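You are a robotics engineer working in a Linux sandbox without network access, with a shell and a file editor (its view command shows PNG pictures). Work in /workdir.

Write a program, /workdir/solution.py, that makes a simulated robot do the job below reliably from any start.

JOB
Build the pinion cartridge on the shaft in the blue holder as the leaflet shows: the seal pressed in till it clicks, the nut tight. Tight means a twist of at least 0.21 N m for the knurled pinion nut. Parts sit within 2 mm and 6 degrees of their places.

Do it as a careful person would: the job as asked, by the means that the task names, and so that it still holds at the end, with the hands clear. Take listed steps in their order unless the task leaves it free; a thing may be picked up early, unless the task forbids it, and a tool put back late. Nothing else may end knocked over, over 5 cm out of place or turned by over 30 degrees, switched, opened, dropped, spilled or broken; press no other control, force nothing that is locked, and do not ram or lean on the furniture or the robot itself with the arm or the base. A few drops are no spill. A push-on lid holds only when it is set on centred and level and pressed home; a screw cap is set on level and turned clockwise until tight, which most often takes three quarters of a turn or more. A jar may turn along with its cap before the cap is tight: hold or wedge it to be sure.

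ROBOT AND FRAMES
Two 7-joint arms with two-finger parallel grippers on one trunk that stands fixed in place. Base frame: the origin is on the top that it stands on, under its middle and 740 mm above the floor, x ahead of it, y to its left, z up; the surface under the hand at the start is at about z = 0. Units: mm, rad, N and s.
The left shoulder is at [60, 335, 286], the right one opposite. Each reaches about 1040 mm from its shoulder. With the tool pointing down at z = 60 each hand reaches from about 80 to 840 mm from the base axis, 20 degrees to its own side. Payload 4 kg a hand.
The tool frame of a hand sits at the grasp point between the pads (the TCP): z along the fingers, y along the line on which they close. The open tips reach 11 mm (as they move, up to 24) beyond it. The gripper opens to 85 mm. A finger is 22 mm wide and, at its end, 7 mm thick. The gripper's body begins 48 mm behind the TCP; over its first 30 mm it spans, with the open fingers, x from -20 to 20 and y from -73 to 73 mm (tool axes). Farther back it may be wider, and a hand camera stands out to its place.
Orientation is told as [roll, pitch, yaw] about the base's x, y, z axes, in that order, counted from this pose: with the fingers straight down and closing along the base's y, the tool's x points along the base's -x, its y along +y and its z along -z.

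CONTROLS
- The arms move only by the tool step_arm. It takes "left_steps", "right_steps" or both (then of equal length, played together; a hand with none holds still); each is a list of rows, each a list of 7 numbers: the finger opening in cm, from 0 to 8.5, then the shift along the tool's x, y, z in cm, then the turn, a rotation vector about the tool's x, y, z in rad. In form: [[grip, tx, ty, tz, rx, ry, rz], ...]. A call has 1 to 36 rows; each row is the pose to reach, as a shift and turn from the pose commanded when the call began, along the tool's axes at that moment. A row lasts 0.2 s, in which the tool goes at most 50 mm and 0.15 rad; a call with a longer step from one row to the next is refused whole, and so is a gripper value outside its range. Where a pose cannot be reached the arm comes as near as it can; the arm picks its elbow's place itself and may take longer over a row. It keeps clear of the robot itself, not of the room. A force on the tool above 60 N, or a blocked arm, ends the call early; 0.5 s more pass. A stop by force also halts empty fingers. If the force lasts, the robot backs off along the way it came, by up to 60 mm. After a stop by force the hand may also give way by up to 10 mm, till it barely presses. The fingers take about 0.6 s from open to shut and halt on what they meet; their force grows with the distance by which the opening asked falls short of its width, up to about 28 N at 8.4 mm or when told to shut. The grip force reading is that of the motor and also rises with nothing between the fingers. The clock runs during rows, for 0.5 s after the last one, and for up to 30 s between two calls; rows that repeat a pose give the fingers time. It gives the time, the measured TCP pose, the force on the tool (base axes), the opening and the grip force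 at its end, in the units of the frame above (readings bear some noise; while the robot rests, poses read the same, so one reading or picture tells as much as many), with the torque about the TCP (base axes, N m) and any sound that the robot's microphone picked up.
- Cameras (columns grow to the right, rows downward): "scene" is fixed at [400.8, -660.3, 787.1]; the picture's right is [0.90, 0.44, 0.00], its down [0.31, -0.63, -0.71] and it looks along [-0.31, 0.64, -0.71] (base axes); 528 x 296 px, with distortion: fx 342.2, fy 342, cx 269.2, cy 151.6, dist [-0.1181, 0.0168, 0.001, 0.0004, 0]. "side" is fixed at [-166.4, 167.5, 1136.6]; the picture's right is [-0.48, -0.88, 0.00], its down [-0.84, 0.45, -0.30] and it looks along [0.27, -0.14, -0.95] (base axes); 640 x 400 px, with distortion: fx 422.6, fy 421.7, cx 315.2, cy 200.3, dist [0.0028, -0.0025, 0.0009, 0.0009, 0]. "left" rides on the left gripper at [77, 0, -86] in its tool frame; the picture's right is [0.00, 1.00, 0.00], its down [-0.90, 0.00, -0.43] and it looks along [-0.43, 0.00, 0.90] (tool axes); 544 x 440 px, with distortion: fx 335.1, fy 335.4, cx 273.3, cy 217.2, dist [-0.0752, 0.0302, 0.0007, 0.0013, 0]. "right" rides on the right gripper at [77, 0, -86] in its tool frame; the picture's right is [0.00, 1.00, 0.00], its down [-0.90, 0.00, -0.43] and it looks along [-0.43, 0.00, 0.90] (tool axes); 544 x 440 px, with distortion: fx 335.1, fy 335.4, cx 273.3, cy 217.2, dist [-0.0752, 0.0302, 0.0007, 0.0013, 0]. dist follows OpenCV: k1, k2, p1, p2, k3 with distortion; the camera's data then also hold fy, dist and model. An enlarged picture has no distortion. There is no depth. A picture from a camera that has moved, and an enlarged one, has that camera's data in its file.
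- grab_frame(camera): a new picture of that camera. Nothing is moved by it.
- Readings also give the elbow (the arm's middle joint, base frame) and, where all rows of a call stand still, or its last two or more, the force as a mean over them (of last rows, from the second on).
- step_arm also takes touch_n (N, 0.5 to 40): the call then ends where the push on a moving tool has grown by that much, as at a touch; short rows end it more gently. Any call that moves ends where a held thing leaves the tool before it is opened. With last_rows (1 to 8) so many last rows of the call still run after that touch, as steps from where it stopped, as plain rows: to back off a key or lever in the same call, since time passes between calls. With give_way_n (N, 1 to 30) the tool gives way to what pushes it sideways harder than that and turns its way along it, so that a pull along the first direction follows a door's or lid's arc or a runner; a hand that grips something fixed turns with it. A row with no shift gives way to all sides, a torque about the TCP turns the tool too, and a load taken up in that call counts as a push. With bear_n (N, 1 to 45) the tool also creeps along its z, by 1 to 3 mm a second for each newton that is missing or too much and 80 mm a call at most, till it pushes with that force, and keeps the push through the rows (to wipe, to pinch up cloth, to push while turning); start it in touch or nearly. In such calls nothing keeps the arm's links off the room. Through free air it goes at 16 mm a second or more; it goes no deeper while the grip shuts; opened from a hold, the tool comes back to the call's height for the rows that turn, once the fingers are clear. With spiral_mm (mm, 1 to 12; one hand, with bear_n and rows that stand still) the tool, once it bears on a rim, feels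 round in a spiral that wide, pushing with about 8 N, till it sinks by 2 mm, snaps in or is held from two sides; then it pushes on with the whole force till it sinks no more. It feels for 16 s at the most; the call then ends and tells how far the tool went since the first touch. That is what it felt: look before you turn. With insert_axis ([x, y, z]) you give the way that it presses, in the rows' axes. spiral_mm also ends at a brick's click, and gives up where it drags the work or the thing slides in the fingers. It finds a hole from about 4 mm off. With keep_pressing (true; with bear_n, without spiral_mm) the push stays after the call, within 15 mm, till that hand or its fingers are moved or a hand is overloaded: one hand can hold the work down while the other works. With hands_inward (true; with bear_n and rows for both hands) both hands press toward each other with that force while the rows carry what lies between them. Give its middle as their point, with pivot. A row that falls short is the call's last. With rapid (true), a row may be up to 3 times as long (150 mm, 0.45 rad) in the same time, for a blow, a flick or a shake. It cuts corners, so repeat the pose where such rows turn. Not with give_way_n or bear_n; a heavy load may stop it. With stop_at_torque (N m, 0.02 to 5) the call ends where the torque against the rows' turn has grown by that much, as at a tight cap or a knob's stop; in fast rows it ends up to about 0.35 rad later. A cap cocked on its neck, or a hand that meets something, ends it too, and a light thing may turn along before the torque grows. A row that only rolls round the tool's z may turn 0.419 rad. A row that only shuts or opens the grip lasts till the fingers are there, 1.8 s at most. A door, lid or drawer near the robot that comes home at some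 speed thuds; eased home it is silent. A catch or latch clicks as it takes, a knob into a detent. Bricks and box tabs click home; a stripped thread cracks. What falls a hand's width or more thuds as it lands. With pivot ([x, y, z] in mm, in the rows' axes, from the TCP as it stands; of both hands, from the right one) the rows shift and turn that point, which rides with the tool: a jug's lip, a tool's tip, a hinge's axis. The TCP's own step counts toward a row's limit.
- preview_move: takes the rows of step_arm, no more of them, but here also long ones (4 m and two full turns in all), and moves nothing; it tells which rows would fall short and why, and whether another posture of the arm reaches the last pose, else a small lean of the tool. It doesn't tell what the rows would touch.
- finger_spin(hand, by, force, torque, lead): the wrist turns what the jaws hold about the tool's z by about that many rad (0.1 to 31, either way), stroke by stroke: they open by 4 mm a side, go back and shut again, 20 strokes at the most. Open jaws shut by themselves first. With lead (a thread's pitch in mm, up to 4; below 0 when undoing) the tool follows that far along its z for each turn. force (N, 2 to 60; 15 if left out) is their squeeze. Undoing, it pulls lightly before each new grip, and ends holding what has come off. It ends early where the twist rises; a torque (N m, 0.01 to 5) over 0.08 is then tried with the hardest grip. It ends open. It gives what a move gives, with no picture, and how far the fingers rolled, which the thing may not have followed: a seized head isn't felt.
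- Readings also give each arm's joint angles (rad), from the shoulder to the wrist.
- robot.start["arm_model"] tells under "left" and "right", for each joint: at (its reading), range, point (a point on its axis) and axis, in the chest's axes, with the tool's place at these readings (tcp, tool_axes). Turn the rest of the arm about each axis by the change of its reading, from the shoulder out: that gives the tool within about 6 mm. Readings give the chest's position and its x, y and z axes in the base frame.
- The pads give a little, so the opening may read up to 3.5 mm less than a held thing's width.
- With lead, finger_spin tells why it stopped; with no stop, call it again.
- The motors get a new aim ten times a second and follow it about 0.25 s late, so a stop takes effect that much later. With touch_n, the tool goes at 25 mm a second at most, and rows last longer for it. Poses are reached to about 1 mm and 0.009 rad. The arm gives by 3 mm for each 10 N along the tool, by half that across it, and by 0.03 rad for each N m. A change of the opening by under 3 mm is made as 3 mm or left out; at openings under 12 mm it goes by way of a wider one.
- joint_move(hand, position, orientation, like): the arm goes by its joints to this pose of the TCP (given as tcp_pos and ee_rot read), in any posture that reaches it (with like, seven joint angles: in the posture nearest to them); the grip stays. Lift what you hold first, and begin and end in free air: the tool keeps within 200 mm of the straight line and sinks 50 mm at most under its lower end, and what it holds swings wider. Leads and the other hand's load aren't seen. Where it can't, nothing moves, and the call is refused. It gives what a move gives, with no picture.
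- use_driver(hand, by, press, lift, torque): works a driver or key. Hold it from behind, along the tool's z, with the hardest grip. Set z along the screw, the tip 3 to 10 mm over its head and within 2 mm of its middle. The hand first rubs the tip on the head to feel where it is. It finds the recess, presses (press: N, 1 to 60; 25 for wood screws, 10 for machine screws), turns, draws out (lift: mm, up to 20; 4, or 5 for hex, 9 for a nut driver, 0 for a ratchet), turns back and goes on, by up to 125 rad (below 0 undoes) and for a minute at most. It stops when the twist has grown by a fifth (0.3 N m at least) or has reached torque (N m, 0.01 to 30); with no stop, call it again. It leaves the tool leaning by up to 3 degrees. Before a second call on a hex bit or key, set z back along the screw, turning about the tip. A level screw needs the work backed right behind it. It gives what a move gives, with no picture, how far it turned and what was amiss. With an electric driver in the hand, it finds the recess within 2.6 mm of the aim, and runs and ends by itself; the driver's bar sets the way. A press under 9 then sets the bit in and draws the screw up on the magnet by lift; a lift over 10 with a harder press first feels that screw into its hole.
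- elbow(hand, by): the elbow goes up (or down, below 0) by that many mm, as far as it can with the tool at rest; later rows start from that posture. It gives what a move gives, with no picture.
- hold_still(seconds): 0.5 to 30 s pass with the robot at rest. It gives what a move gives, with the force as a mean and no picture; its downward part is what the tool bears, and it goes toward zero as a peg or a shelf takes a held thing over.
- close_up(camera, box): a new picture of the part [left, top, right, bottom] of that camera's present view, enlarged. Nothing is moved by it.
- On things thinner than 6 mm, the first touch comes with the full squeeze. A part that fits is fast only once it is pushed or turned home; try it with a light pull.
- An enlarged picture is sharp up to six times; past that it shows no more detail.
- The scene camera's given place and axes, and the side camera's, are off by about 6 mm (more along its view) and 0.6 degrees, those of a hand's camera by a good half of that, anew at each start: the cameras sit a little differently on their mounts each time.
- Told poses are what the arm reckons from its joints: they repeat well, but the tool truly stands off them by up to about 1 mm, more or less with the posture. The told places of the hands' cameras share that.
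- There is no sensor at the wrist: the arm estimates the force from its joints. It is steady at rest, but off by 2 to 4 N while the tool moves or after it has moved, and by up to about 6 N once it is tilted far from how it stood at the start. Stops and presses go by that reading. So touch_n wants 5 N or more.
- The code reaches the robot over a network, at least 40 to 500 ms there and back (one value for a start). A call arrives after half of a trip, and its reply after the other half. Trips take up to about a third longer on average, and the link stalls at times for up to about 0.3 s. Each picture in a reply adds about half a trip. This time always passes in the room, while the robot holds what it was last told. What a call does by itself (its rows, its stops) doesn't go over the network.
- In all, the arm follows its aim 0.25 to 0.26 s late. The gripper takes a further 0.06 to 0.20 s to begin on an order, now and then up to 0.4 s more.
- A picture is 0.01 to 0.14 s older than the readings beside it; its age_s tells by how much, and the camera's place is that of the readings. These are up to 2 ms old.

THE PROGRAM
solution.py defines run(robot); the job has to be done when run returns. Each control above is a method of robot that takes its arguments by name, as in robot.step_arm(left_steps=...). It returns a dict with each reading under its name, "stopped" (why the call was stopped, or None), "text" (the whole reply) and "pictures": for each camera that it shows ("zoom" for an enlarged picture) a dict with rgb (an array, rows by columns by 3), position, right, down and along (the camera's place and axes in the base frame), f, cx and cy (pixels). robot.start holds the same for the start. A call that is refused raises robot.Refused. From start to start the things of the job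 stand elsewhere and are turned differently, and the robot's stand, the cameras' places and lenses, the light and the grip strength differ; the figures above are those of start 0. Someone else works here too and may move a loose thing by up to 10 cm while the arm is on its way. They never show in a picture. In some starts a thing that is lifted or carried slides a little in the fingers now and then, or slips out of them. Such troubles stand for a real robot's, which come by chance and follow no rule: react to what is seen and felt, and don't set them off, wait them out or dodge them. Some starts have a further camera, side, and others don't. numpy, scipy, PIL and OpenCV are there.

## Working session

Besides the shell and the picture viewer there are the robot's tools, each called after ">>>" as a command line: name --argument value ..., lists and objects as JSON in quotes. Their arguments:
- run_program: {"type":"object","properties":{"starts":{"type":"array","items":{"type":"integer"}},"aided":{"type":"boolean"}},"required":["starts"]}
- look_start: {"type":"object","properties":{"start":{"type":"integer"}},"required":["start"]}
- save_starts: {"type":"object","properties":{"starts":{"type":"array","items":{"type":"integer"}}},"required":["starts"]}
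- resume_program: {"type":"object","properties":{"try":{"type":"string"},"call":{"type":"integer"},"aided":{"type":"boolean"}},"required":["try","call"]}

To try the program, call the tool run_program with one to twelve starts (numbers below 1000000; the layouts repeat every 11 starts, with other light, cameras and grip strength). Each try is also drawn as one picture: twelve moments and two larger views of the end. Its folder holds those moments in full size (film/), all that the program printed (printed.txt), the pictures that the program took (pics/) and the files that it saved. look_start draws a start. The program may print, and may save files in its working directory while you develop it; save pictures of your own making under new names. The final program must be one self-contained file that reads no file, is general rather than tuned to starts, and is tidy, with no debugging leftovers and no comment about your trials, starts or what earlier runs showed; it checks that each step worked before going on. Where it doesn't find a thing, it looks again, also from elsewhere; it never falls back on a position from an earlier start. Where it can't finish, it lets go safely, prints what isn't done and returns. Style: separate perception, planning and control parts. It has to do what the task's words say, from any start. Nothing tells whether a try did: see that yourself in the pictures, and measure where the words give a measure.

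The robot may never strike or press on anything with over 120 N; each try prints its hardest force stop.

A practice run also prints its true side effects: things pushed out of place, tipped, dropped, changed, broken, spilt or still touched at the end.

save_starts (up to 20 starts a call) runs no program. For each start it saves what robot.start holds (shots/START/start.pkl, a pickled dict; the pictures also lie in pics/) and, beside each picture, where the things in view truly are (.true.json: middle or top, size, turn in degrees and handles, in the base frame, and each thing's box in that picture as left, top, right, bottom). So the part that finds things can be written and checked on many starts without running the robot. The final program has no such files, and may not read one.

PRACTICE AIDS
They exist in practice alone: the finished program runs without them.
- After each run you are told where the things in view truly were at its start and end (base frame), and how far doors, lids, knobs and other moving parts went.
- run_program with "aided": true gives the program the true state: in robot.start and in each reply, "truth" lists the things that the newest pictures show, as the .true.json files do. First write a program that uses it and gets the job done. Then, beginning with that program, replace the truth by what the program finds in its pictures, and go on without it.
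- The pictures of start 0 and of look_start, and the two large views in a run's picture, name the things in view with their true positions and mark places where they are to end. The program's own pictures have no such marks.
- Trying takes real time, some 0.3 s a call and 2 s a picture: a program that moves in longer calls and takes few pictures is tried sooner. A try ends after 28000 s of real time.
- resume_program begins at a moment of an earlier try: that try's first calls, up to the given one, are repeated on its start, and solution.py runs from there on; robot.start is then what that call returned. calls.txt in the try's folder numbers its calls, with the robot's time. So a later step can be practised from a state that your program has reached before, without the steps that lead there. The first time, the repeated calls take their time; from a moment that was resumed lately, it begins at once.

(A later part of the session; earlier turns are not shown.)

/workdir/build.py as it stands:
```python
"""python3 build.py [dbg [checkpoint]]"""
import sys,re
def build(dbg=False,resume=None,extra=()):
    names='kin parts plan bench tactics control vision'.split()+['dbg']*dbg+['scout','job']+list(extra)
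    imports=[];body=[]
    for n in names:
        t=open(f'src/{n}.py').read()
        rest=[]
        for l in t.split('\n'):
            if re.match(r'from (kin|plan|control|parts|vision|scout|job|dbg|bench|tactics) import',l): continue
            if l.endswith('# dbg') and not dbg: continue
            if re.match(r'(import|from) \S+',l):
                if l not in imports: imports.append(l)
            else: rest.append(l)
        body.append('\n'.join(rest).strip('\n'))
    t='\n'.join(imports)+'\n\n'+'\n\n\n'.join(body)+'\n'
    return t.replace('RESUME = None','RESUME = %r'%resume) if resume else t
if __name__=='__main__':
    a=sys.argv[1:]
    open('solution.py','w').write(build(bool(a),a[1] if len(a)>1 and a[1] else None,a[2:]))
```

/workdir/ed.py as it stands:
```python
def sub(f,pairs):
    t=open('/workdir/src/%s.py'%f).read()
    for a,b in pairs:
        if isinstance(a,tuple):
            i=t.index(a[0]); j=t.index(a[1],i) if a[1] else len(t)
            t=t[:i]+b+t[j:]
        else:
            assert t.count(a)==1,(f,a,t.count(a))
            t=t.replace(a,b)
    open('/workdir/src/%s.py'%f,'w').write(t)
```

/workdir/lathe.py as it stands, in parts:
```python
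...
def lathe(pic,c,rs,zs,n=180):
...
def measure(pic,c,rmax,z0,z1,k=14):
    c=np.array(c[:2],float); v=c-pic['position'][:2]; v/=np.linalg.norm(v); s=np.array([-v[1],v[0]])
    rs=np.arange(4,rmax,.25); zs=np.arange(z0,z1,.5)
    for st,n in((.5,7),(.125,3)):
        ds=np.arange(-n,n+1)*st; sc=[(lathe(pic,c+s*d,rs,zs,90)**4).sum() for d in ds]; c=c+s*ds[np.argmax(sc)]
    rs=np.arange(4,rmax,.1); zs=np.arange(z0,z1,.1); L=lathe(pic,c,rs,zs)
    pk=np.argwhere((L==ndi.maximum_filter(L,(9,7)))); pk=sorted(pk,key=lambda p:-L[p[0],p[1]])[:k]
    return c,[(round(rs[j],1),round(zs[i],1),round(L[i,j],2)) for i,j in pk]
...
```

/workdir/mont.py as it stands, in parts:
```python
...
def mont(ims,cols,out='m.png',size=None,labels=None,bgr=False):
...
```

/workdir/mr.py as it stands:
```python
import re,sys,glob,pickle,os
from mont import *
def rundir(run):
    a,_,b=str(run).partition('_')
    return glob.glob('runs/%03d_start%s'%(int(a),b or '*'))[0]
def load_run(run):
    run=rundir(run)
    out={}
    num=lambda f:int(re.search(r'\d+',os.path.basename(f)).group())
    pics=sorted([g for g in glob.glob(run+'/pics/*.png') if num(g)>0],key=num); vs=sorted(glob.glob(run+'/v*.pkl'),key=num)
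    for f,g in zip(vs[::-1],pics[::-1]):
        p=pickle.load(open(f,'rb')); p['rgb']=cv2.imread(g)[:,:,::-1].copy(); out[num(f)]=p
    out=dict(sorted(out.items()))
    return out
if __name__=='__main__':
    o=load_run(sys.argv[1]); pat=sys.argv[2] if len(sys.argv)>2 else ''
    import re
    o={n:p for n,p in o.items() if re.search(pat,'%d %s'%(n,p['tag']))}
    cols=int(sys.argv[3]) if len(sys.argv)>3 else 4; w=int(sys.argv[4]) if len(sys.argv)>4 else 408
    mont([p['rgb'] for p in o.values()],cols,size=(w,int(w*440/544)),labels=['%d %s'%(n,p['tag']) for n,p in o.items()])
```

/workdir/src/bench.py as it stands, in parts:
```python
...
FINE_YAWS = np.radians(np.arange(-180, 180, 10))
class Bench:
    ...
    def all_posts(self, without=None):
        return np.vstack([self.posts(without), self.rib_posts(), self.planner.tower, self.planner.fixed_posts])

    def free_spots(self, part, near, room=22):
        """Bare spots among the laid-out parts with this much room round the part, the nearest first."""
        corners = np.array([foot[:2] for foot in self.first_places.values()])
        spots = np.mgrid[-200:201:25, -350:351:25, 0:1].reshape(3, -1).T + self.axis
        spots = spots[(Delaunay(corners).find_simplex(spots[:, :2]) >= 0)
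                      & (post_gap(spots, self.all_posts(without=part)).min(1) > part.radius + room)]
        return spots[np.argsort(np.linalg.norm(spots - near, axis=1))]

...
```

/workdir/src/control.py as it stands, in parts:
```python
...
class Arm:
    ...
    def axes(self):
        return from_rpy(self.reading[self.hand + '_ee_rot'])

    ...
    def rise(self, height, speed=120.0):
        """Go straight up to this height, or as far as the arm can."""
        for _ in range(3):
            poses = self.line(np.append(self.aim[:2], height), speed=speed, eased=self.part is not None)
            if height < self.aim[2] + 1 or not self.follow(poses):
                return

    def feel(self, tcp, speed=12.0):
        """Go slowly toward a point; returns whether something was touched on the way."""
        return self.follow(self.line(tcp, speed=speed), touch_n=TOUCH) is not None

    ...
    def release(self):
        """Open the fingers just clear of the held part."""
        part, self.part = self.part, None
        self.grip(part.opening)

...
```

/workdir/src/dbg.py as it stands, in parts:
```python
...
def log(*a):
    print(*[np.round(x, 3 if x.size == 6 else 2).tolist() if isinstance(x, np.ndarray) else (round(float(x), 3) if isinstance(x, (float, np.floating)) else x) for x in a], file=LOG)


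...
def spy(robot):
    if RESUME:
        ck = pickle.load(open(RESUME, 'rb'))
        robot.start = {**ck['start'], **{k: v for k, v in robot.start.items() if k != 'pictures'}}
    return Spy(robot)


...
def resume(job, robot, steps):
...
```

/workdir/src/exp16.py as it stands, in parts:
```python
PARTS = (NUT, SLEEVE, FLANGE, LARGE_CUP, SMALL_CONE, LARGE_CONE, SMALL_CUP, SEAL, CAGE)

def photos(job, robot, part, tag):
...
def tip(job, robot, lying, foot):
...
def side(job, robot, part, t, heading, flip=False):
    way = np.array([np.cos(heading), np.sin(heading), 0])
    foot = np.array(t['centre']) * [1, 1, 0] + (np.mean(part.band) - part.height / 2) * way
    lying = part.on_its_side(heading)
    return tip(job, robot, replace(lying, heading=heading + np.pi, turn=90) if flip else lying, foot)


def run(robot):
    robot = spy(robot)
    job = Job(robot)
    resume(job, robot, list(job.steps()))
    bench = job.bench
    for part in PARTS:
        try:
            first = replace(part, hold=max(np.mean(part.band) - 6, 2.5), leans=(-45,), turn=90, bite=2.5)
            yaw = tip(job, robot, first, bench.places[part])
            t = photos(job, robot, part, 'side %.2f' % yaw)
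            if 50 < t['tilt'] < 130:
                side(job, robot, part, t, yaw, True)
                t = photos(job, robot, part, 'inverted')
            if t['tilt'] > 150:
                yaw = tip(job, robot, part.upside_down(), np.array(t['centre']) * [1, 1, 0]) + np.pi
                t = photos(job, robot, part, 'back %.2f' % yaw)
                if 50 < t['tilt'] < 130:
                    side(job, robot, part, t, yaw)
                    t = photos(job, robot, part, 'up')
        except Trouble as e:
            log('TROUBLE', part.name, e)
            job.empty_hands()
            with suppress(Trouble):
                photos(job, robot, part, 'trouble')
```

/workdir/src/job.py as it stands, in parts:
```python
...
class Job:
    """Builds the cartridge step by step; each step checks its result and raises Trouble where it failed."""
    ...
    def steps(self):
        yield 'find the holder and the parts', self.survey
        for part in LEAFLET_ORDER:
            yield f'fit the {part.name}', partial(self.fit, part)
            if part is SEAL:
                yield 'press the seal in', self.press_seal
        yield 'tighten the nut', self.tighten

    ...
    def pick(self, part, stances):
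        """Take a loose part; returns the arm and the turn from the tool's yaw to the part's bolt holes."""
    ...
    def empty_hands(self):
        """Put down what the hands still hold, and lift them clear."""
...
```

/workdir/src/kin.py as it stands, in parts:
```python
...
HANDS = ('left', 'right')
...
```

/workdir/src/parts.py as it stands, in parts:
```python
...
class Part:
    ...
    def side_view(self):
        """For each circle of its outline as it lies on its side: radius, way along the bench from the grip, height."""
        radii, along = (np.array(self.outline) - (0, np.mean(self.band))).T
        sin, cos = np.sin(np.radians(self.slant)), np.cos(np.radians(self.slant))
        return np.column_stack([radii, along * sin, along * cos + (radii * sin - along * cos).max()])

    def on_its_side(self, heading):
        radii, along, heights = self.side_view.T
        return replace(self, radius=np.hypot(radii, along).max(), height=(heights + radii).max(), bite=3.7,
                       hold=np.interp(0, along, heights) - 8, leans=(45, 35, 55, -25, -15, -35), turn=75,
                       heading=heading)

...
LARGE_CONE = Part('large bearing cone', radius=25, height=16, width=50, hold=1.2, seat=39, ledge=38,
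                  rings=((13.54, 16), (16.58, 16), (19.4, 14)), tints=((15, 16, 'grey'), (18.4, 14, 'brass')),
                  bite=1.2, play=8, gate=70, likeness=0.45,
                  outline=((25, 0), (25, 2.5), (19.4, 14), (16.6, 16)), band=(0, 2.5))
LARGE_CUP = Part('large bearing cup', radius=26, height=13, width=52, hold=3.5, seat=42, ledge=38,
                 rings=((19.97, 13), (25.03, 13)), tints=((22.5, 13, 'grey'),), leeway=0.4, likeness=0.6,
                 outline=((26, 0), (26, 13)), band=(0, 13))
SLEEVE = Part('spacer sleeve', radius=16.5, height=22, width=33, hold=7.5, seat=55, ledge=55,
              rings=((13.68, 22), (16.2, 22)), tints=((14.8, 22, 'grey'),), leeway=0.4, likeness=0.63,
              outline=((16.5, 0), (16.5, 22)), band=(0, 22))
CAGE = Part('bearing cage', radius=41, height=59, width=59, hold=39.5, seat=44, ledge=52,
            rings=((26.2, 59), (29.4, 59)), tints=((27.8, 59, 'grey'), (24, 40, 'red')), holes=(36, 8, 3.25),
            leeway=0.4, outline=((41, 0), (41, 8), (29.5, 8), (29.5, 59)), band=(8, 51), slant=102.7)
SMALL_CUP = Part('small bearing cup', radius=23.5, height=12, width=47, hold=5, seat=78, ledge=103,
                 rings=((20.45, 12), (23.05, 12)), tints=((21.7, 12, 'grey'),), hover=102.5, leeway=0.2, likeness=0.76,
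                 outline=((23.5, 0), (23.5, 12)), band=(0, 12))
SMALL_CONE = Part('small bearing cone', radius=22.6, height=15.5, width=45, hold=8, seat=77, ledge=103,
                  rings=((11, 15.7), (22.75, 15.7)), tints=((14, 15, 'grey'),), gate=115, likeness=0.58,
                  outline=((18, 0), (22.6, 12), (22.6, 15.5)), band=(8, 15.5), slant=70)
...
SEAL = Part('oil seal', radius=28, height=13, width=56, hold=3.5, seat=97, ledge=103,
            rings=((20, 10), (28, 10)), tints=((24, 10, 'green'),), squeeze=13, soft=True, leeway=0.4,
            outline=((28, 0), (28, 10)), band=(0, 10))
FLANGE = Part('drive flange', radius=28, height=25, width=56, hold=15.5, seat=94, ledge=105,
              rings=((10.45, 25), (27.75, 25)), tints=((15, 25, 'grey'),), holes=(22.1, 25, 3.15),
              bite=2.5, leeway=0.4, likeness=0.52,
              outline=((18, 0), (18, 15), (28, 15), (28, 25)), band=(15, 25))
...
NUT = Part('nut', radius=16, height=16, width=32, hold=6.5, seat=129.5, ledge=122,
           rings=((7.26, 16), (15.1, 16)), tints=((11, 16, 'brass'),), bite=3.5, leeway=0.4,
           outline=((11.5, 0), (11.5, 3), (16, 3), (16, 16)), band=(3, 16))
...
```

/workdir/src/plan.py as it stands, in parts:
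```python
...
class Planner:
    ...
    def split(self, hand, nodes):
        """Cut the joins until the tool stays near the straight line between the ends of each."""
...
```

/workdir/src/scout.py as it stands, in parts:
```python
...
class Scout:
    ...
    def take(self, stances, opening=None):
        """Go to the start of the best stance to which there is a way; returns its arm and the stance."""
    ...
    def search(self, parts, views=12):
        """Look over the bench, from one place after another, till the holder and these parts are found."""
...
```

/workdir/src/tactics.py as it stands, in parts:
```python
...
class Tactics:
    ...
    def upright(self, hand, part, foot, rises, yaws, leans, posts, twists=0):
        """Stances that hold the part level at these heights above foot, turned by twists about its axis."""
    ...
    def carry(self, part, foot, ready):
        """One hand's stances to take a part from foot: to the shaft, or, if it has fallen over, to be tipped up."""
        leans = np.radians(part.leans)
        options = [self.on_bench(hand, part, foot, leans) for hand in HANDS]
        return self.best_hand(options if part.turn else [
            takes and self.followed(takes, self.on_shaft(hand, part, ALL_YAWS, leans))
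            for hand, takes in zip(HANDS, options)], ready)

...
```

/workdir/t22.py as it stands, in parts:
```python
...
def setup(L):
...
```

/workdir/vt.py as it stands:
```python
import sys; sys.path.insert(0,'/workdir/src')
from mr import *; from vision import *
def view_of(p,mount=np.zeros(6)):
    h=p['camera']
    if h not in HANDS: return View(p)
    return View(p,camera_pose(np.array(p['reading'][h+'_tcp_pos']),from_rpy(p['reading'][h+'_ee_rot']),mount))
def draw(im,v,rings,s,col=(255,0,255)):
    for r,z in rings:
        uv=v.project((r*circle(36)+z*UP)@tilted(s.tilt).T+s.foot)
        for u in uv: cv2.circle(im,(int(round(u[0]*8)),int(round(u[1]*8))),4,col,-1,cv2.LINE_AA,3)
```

```bash
cd /workdir && python3 - <<'E'
from ed import sub
sub('parts',[(("    def on_its_side(self, heading):","THIN_LEANS"),'''    def on_its_side(self, heading):
        radii, along, heights = self.side_view.T
        return replace(self, radius=np.hypot(radii, along).max(), height=(heights + radii).max(), bite=3.7, play=14,
                       hold=np.interp(0, along, heights) - 8, leans=(30, 45, 15, -30, -15, 0), turn=75, heading=heading)

    def upside_down(self):
        radius, level = max(self.outline)
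        return replace(self, rings=self.underside, width=2 * radius, play=min(14, 85 - 2 * radius),
                       hold=max(self.height - level - 5, 3), bite=2, leans=(-47,), turn=112)


''')])
sub('tactics',[
("lambda leans: 6 * np.abs(leans - np.radians(part.leans[0])))","lambda leans: 6 * (not part.turn) * np.abs(leans - np.radians(part.leans[0])))"),
(("        # From its side, a part comes up","    def on_shaft"),'''        # From its side, a part comes up with the end on top over which the wrist leans.
        return [stance for stance in self.upright(hand, part, foot, rises, part.heading + np.array([0, np.pi]), leans, posts)
                if (stance.lean > 0) == (np.cos(stance.yaw - part.heading) > 0)]

'''),
("        lean -= np.sign(lean) * np.radians(part.turn)\n","        lean = np.clip(lean + np.radians(-part.turn if lean > 0 else part.turn), *LOW_LEANS)\n"),
("SIXTH = np.pi / 3","LOW_LEANS = np.radians([-45, 64])       # beyond these, the hand's body meets the bench\nSIXTH = np.pi / 3")])
E
python3 - <<'E'
t=open('/workdir/src/exp16.py').read()
t=t[:t.index('def run(')].replace("PARTS = (NUT, SLEEVE, FLANGE, LARGE_CUP, SMALL_CONE, LARGE_CONE, SMALL_CUP, SEAL, CAGE)","PARTS = (NUT, FLANGE, LARGE_CUP, SMALL_CONE, LARGE_CONE, SMALL_CUP, SEAL, CAGE)")
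t+='''
def invert(job, robot, part):
    bench = job.bench
    lean = -30 if part is LARGE_CONE else -45
    first = replace(part, leans=(lean,), turn=90) if part is LARGE_CONE else replace(part, hold=max(np.mean(part.band) - 6, 2.5), leans=(-45,), turn=90, bite=2.5)
    foot = bench.places[part]
    arm, _ = job.pick(first, job.tactics.carry(first, foot, job.scout.mounts))
    tipped = replace(first, hold=2.5, bite=1.5, height=30)
    for spot in [*bench.free_spots(part, foot, 45)[:12:2], *bench.free_spots(part, foot)[:40:2]]:
        stances = job.tactics.upright(arm.hand, tipped, spot, (120, 62), FINE_YAWS, np.radians([lean + 135]), bench.all_posts())
        if stances:
            break
    _, stance = job.scout.take(stances)
    arm.feel(stance.points[1])
    log('   drop at', arm.tcp, spot)
    arm.release()
    bench.last_places[part] = spot
    arm.rise(170)
    return stance.yaw


def run(robot):
    robot = spy(robot)
    job = Job(robot)
    resume(job, robot, list(job.steps()))
    bench = job.bench
    for part in PARTS:
        try:
            for _ in range(2):
                yaw = invert(job, robot, part)
                t = photos(job, robot, part, 'dropped %.2f' % yaw)
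                if t['tilt'] > 20:
                    break
            if t['tilt'] > 160:
                yaw = tip(job, robot, part.upside_down(), np.array(t['centre']) * [1, 1, 0]) + np.pi
                t = photos(job, robot, part, 'back %.2f' % yaw)
            if 20 < t['tilt'] < 160:
                side(job, robot, part, t, yaw)
                t = photos(job, robot, part, 'up')
        except Trouble as e:
            log('TROUBLE', part.name, e)
            job.empty_hands()
            with suppress(Trouble):
                photos(job, robot, part, 'trouble')
'''
open('/workdir/src/exp17.py','w').write(t)
E
grep -h '===== DONE' runs/039_start138/log.txt runs/039_start143/log.txt runs/035_start129/log.txt| grep 'ck 2'; grep -c TROUBLE runs/039_start1{38,43}/log.txt runs/035_start129/log.txt; cat > t39.py <<'E'
from t22 import *
pl,b,t=setup(8)
for part in (NUT,LARGE_CONE,CAGE):
    foot=b.places[part]; tipped = replace(part, hold=2.5, bite=1.5, height=30,turn=90)
    for spot in b.free_spots(part, foot, 45)[:4:2]:
        print(part.name,spot,[len(t.upright(h, tipped, spot, (120, 62), FINE_YAWS, np.radians([90]), b.all_posts())) for h in HANDS])
E
python3 t39.py
```

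```text
===== DONE fit the brass shim ck 2 call 77 t 118.9 cpu 26
===== DONE fit the brass shim ck 2 call 96 t 184.9 cpu 27
===== DONE fit the brass shim ck 2 call 72 t 136.5 cpu 15
runs/039_start138/log.txt:0
runs/039_start143/log.txt:1
runs/035_start129/log.txt:1
nut [295. 205.   0.] [10, 8]
nut [270. 205.   0.] [5, 5]
bearing cage [  20. -145.    0.] [12, 14]
bearing cage [  70. -145.    0.] [18, 33]
```

```bash
cd /workdir && python3 build.py dbg /workdir/runs/039_start138/ck_2.pk exp17
```

```text
(no output)
```

>>> resume_program --try "039_start138" --call 77 --aided true

```text
start 138: the program ran to its end; ended at 879 s after 347 calls; force stops 0; side effects: pc cup small is still touched; picture: runs/044_start138/film.png
truly, at the start (base frame, mm): brass depth shim middle [274.0, -258.0, 16.0], turned 82.0 degrees; large bearing cone middle [175.0, -83.0, 8.0], turned 83.0 degrees; large bearing cup middle [193.0, -181.0, 7.0], turned 99.0 degrees; black spacer sleeve middle [12.0, -257.0, 11.0], turned 80.0 degrees; red bearing cage middle [58.0, -151.0, 30.0], turned 73.0 degrees; small bearing cup middle [236.0, 33.0, 6.0], turned 104.0 degrees; small bearing cone middle [165.0, 270.0, 8.0], turned 104.0 degrees; black oil slinger middle [283.0, -196.0, 16.0], turned 82.0 degrees; splined drive flange middle [75.0, 185.0, 13.0], turned 90.0 degrees; pinion washer middle [291.0, -139.0, 17.0], turned 82.0 degrees; green oil seal middle [188.0, 194.0, 6.0], turned 86.0 degrees; knurled pinion nut middle [152.0, 333.0, 8.0], turned 86.0 degrees; shim board middle [283.0, -196.0, 8.0], turned 82.0 degrees
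truly, at the end (base frame, mm): brass depth shim middle [120.0, 30.0, 39.0], turned 57.0 degrees; large bearing cone middle [171.0, -82.0, 8.0], turned 73.0 degrees; large bearing cup middle [127.0, -240.0, 7.0], turned 22.0 degrees; black spacer sleeve middle [12.0, -257.0, 11.0], turned 80.0 degrees; red bearing cage middle [58.0, -155.0, 30.0], turned 74.0 degrees; small bearing cup middle [64.0, -33.0, 23.0], turned 1.0 degrees; small bearing cone middle [259.0, -29.0, 8.0], turned -91.0 degrees; black oil slinger middle [283.0, -196.0, 16.0], turned 82.0 degrees; splined drive flange middle [75.0, 184.0, 13.0], turned 91.0 degrees; pinion washer middle [291.0, -139.0, 17.0], turned 82.0 degrees; green oil seal middle [203.0, 142.0, 6.0], turned 78.0 degrees; knurled pinion nut middle [194.0, -185.0, 8.0], turned -36.0 degrees; pinion shaft middle [120.0, 30.0, 70.0], turned 90.0 degrees; shim board middle [283.0, -196.0, 8.0], turned 82.0 degrees; pinion leaflet middle [-209.0, -33.0, 133.0], turned 96.0 degrees
solution.py:971: UserWarning: Gimbal lock detected. Setting third angle to zero since it is not possible to uniquely determine all angles.
  self.swing(leg)
```

```bash
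cd /workdir; grep -E 'PHOTO|TROUBLE|^   held|^   drop|^pick|^settle|take failed' runs/044_start138/log.txt | cut -c1-200; python3 mr.py 44 'photos' 9 200; cat src/kin.py | head -40
```

```text
pick left -2.967 -0.785 1.127 [-0.14, 0.69, 0.0, 2.28, -0.03, 0.96, -0.01]
   drop at [177.7, -223.3, 73.8] [170.16, -245.47, 0.0]
PHOTO nut dropped 1.22 108 [194.0, -185.0, 12.0] -42.0 22
TROUBLE nut no arm can get there
PHOTO nut trouble 118 [194.0, -185.0, 12.0] -42.0 22
pick left 2.618 -0.785 0.0 [0.88, 0.68, 0.0, 2.24, -0.3, 1.0, -0.09]
TROUBLE drive flange no arm can get there
PHOTO drive flange trouble 143 [75.0, 184.0, 13.0] 91.0 0
pick left -1.745 -0.785 0.32 [1.03, 0.71, 0.0, 2.23, -2.25, 0.65, -0.22]
   drop at [176.7, -226.3, 74.2] [170.16, -245.47, 0.0]
PHOTO large bearing cup dropped 1.22 171 [127.0, -239.0, 7.0] 22.0 180
pick left -2.443 -0.82 0.918 [1.03, 0.87, 0.0, 1.72, -1.23, 0.87, -0.74]
   held 51.9 -47.0
TROUBLE large bearing cup no arm can get there
PHOTO large bearing cup trouble 197 [127.0, -240.0, 7.0] 22.0 180
pick left 2.094 -0.785 0.0 [0.86, 0.7, 0.0, 2.22, 0.16, 1.0, 0.05]
   drop at [152.8, 234.4, 74.0] [145.16, 254.53, 0.0]
PHOTO small bearing cone dropped -1.22 243 [155.0, 229.0, 12.0] 104.0 167
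pick left 2.269 -0.82 0.569 [0.85, 0.75, 0.0, 2.11, 0.02, 1.11, 0.01]
   held 45.2 -47.0
settle 1.222 1.117 3.307 [244.99, -45.03, 0.0]
PHOTO small bearing cone back 4.37 274 [259.0, -28.0, 8.0] -91.0 0
pick left 2.618 -0.524 0.0 [1.1, 0.86, 0.0, 1.43, -0.28, 1.31, -0.43]
TROUBLE large bearing cone no arm can get there
PHOTO large bearing cone trouble 303 [171.0, -82.0, 8.0] 73.0 0
pick right -1.745 -0.785 0.0 [1.21, 1.09, 0.0, 1.12, 0.13, 1.71, 0.15]
   drop at [227.9, 10.2, 74.4] [219.99, 29.97, 0.0]
PHOTO small bearing cup dropped -1.22 331 [65.0, -32.0, 23.0] -1.0 90
TROUBLE small bearing cup no arm can get there
PHOTO small bearing cup trouble 341 [65.0, -32.0, 23.0] -1.0 90
pick right 2.793 -0.785 0.003 [0.91, 0.96, 0.0, 1.42, -0.81, 1.2, -0.78]
   drop at [198.6, 159.0, 73.8] [194.99, 179.97, 0.0]
PHOTO oil seal dropped -1.40 370 [200.0, 154.0, 6.0] 177.0 180
pick right 2.443 -0.82 0.0 [0.8, 0.84, 0.0, 1.81, -1.1, 0.96, -0.61]
   held 44.1 -47.0
settle -1.222 1.117 1.745 [194.99, 154.97, 0.0]
PHOTO oil seal back 1.92 399 [203.0, 142.0, 6.0] 78.0 0
pick right -2.793 -0.785 0.244 [0.87, 0.57, 0.0, 2.24, -0.41, 1.08, -0.18]
TROUBLE bearing cage no arm can get there
PHOTO bearing cage trouble 424 [58.0, -155.0, 30.0] 74.0 0
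import numpy as np
from scipy.spatial.transform import Rotation
HANDS = ('left', 'right')
UP = np.array([0., 0., 1.])
TOOL_DOWN = np.diag([-1., 1., -1.])


def rot(vector):
    return Rotation.from_rotvec(vector).as_matrix()


def rotvec(matrix):
    return Rotation.from_matrix(matrix).as_rotvec()


def from_rpy(angles):
    return Rotation.from_euler('xyz', angles).as_matrix() @ TOOL_DOWN


def to_rpy(axes):
    return Rotation.from_matrix(axes @ TOOL_DOWN.T).as_euler('xyz')


def tool_axes(yaw, lean=0.0):
    """Fingers down, leaning about their closing line; a positive lean lifts the camera's side."""
    return rot([0, 0, yaw]) @ TOOL_DOWN @ rot([0, lean, 0])


def wrap(angle, period=2 * np.pi):
    return (angle + period / 2) % period - period / 2


def unit(vector):
    return vector / np.linalg.norm(vector, axis=-1, keepdims=True)


class Kinematics:
    """One arm as a product of turns about its joint axes; all methods take batches."""

    def __init__(self, model, chest):
```

View /workdir/m.png

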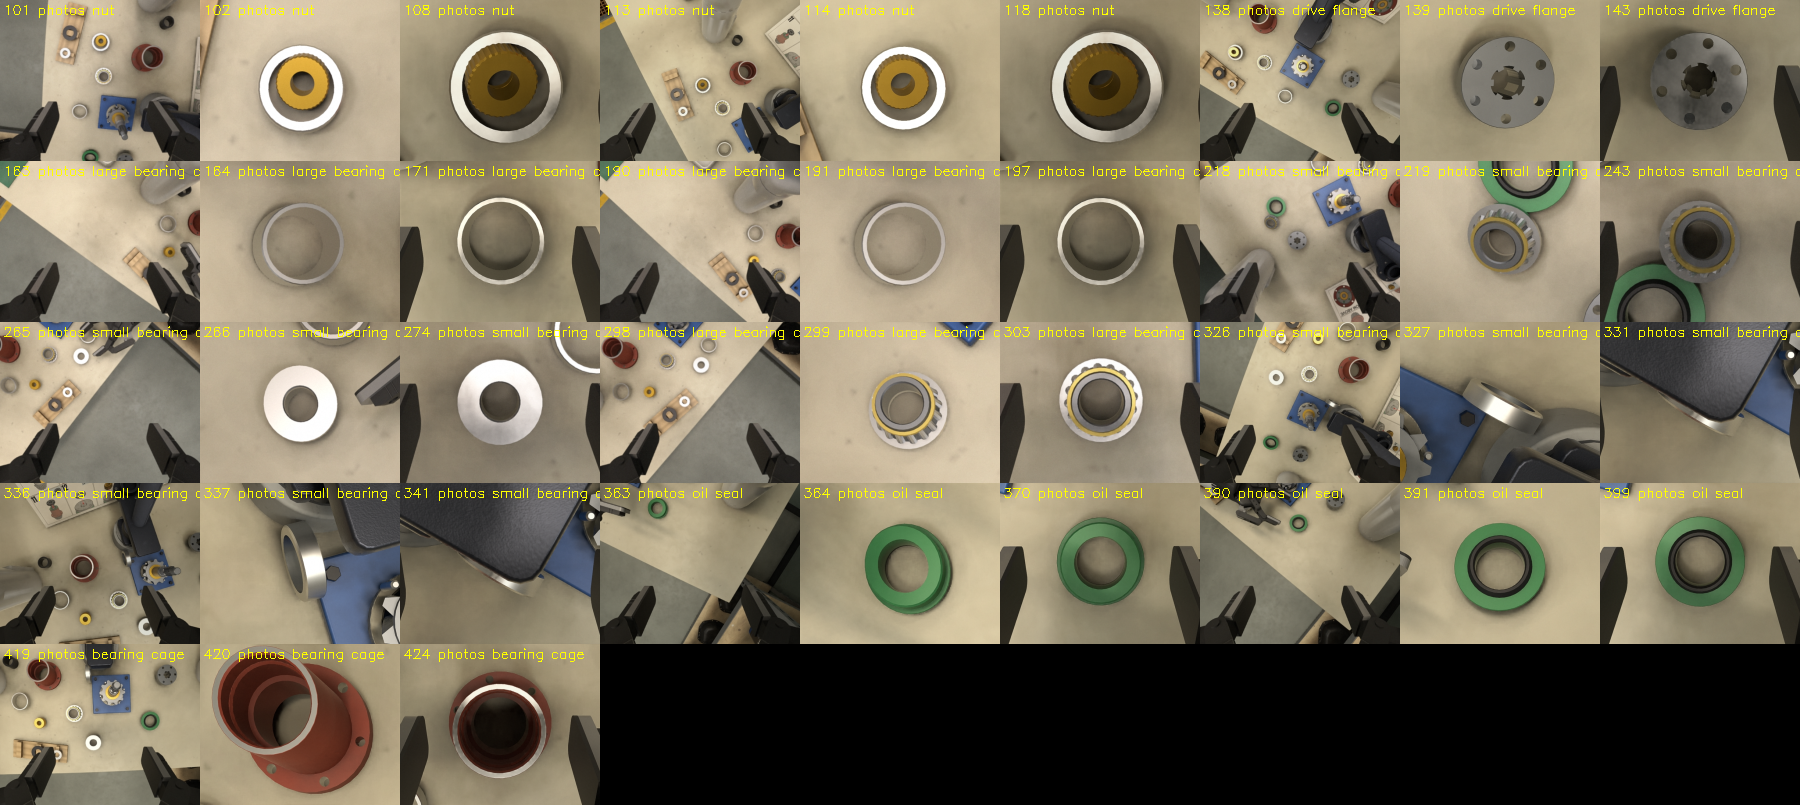

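```bash
cd /workdir && cat > t40.py <<'E'
from vt import *
ims=[];lab=[]
for run,ns in (('43',(132,126,280,459,437)),('44',(171,219,243,364,370)),('39_140',(392,396)),):
    o=load_run(run)
    for n in ns: ims.append(o[n]['rgb']); lab.append('%s %d'%(run,n))
mont(ims,4,size=(450,364),labels=lab)
import cv2
o=load_run('28_116'); print([(n,p['tag']) for n,p in o.items() if 150<n<175])
E
python3 t40.py
```

```text
[(153, 'inspect large bearing cone'), (158, 'sight_loose large bearing cup'), (162, 'sight_loose large bearing cup'), (170, 'sight_held large bearing cup'), (173, 'sight_held large bearing cup')]
```

View /workdir/m.png

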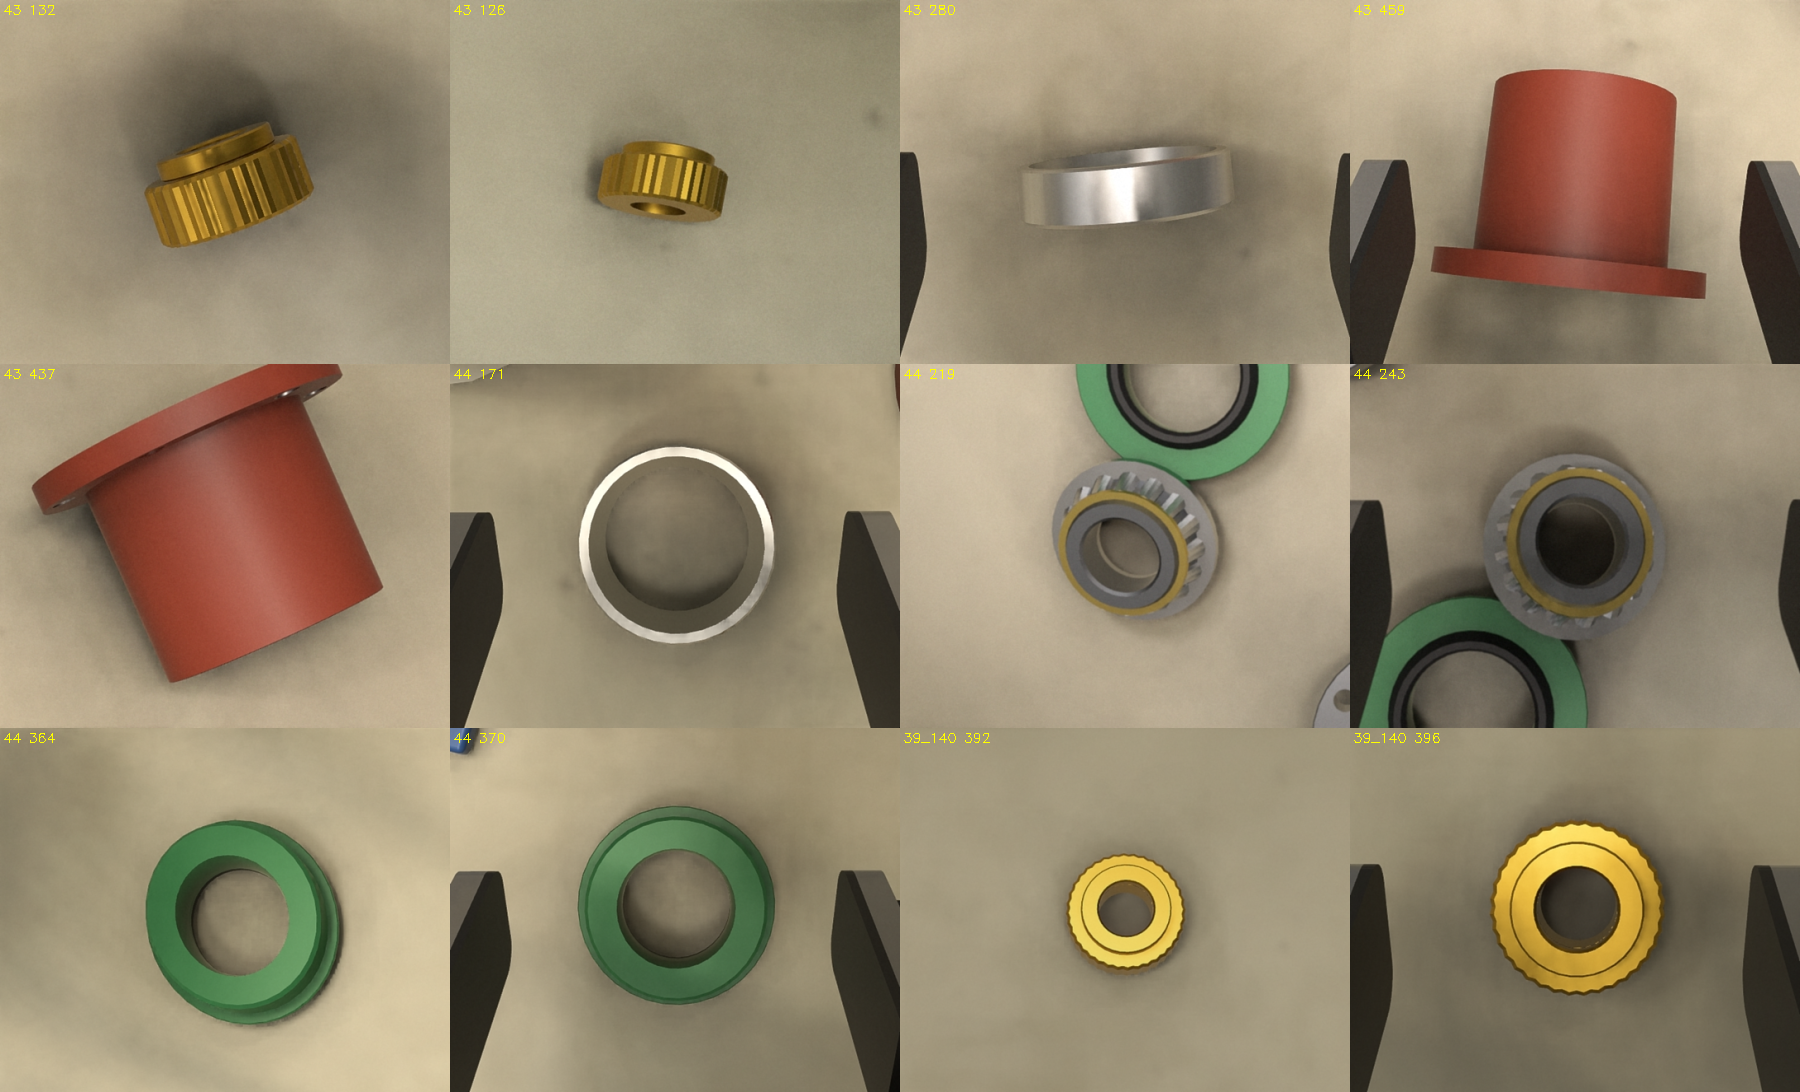

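```bash
cd /workdir && cat base.py | head -30; cat > t41.py <<'E'
from vt import *
import lathe
def pic_of(p,mount):
    v=view_of(p,mount); return dict(p,position=v.eye,right=v.axes[:,0],down=v.axes[:,1],along=v.axes[:,2])
def mounts(run):
    m={}
    for l in open(rundir(run)+'/log.txt'):
        if l.startswith('calibrated'): m[l.split()[1]]=np.array(eval(re.search(r'\[.*?\]',l).group()))
    return m
M={'44':{**mounts('39_138'),**mounts('44')},'43':{**mounts('39_139'),**mounts('43')},'39_140':mounts('39_140')}
if __name__=='__main__':
  for run,n,c,r in (('44',171,(127,-239),28),('44',164,(127,-239),28),('44',370,(200,154),30),('44',364,(200,154),30),('39_140',396,(265,148),18),('39_140',392,(265,148),18),('44',243,(155,229),25)):
    p=load_run(run)[n]; c,pk=lathe.measure(pic_of(p,M[run].get(p['camera'],np.zeros(6))),c,r,-2,22,8)
    print(run,n,c.round(1),' '.join('(%.1f,%.1f|%.2f)'%q for q in sorted(pk)))
E
python3 t41.py
```

```text
import numpy as np, cv2, time, re
from scipy.spatial.transform import Rotation as Rot
R0=np.diag([-1.,1.,-1.])
def rpy_to_R(r): return Rot.from_euler('xyz',r).as_matrix()@R0
def R_to_rpy(R): return Rot.from_matrix(R@R0.T).as_euler('xyz')
def Rz(a): return Rot.from_rotvec([0,0,a]).as_matrix()
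def Ry(a): return Rot.from_rotvec([0,a,0]).as_matrix()
def down(yaw,tilt=0.): return Rz(yaw)@R0@Ry(tilt)
class Bot:
    def __init__(s,robot):
        s.r=robot; s.st=robot.start; s.grip={h:min(8.5,robot.start[h+'_gripper_width']/10) for h in('left','right')}; s.truth={}
        s.note(robot.start)
    def note(s,r):
        if 'left_tcp_pos' in r: s.st=r
        t=r.get('truth')
        if t:
            for x in (t['things'] if isinstance(t,dict) else t): s.truth[x['name']]=x
        return r
    def pose(s,h): return np.array(s.st[h+'_tcp_pos'],float),rpy_to_R(s.st[h+'_ee_rot'])
    def rows(s,h,way,grip=None,step=40.,rstep=.13):
        p0,Q0=s.pose(h); g=s.grip[h] if grip is None else grip
        rows=[]; p,Q=p0,Q0
        for p1,Q1 in way:
            p1=np.array(p1,float); rv=Rot.from_matrix(Q.T@Q1).as_rotvec()
            n=int(max(1,np.ceil(np.linalg.norm(p1-p)/step),np.ceil(np.linalg.norm(rv)/rstep)))
            for i in range(1,n+1):
                pp=p+(p1-p)*i/n; QQ=Q@Rot.from_rotvec(rv*i/n).as_matrix()
                rows.append([g,*(Q0.T@(pp-p0)/10),*Rot.from_matrix(Q0.T@QQ).as_rotvec()])
            p,Q=p1,Q1
        return [[float(v) for v in r] for r in rows]
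44 171 [ 127. -239.] (19.8,2.4|0.56) (19.9,1.7|0.56) (22.6,15.7|0.95) (25.1,15.8|0.93) (25.2,15.3|0.93) (25.7,1.6|0.65) (26.1,6.5|0.45) (26.4,-1.5|0.60)
44 164 [ 127.5 -238.4] (22.9,13.6|0.87) (23.8,16.1|0.52) (24.3,11.0|0.57) (25.3,13.5|0.83) (26.3,2.9|0.37) (27.4,2.8|0.41) (27.8,5.6|0.49) (27.9,4.0|0.45)
44 370 [200.  154.2] (15.3,4.1|0.71) (15.6,8.6|0.72) (15.9,16.4|0.89) (23.3,20.8|0.77) (23.5,16.9|0.87) (24.4,12.5|0.70) (24.5,15.7|0.75) (27.5,8.4|0.90)
44 364 [199.9 154. ] (13.8,5.3|0.53) (14.1,6.5|0.52) (16.2,12.7|0.82) (24.1,13.1|0.81) (25.0,12.0|0.66) (26.5,8.9|0.68) (27.3,7.0|0.72) (27.9,5.3|0.86)
39_140 396 [265.  147.9] (6.9,7.4|0.80) (7.0,6.3|0.80) (7.5,21.5|0.96) (11.3,21.3|0.95) (11.7,17.5|0.90) (11.7,21.1|0.94) (14.7,17.2|0.69) (15.4,16.0|0.65)
39_140 392 [265. 148.] (7.7,15.0|0.96) (11.6,14.5|0.94) (11.9,16.6|0.89) (12.0,12.1|0.89) (12.2,11.3|0.89) (12.2,14.2|0.93) (15.1,10.6|0.79) (15.9,10.2|0.76)
44 243 [155.1 230. ] (10.6,12.0|0.66) (10.6,13.5|0.66) (10.7,16.3|0.68) (10.9,9.2|0.64) (15.2,16.5|0.77) (15.6,13.7|0.80) (17.4,14.5|0.60) (17.5,14.0|0.60)
```

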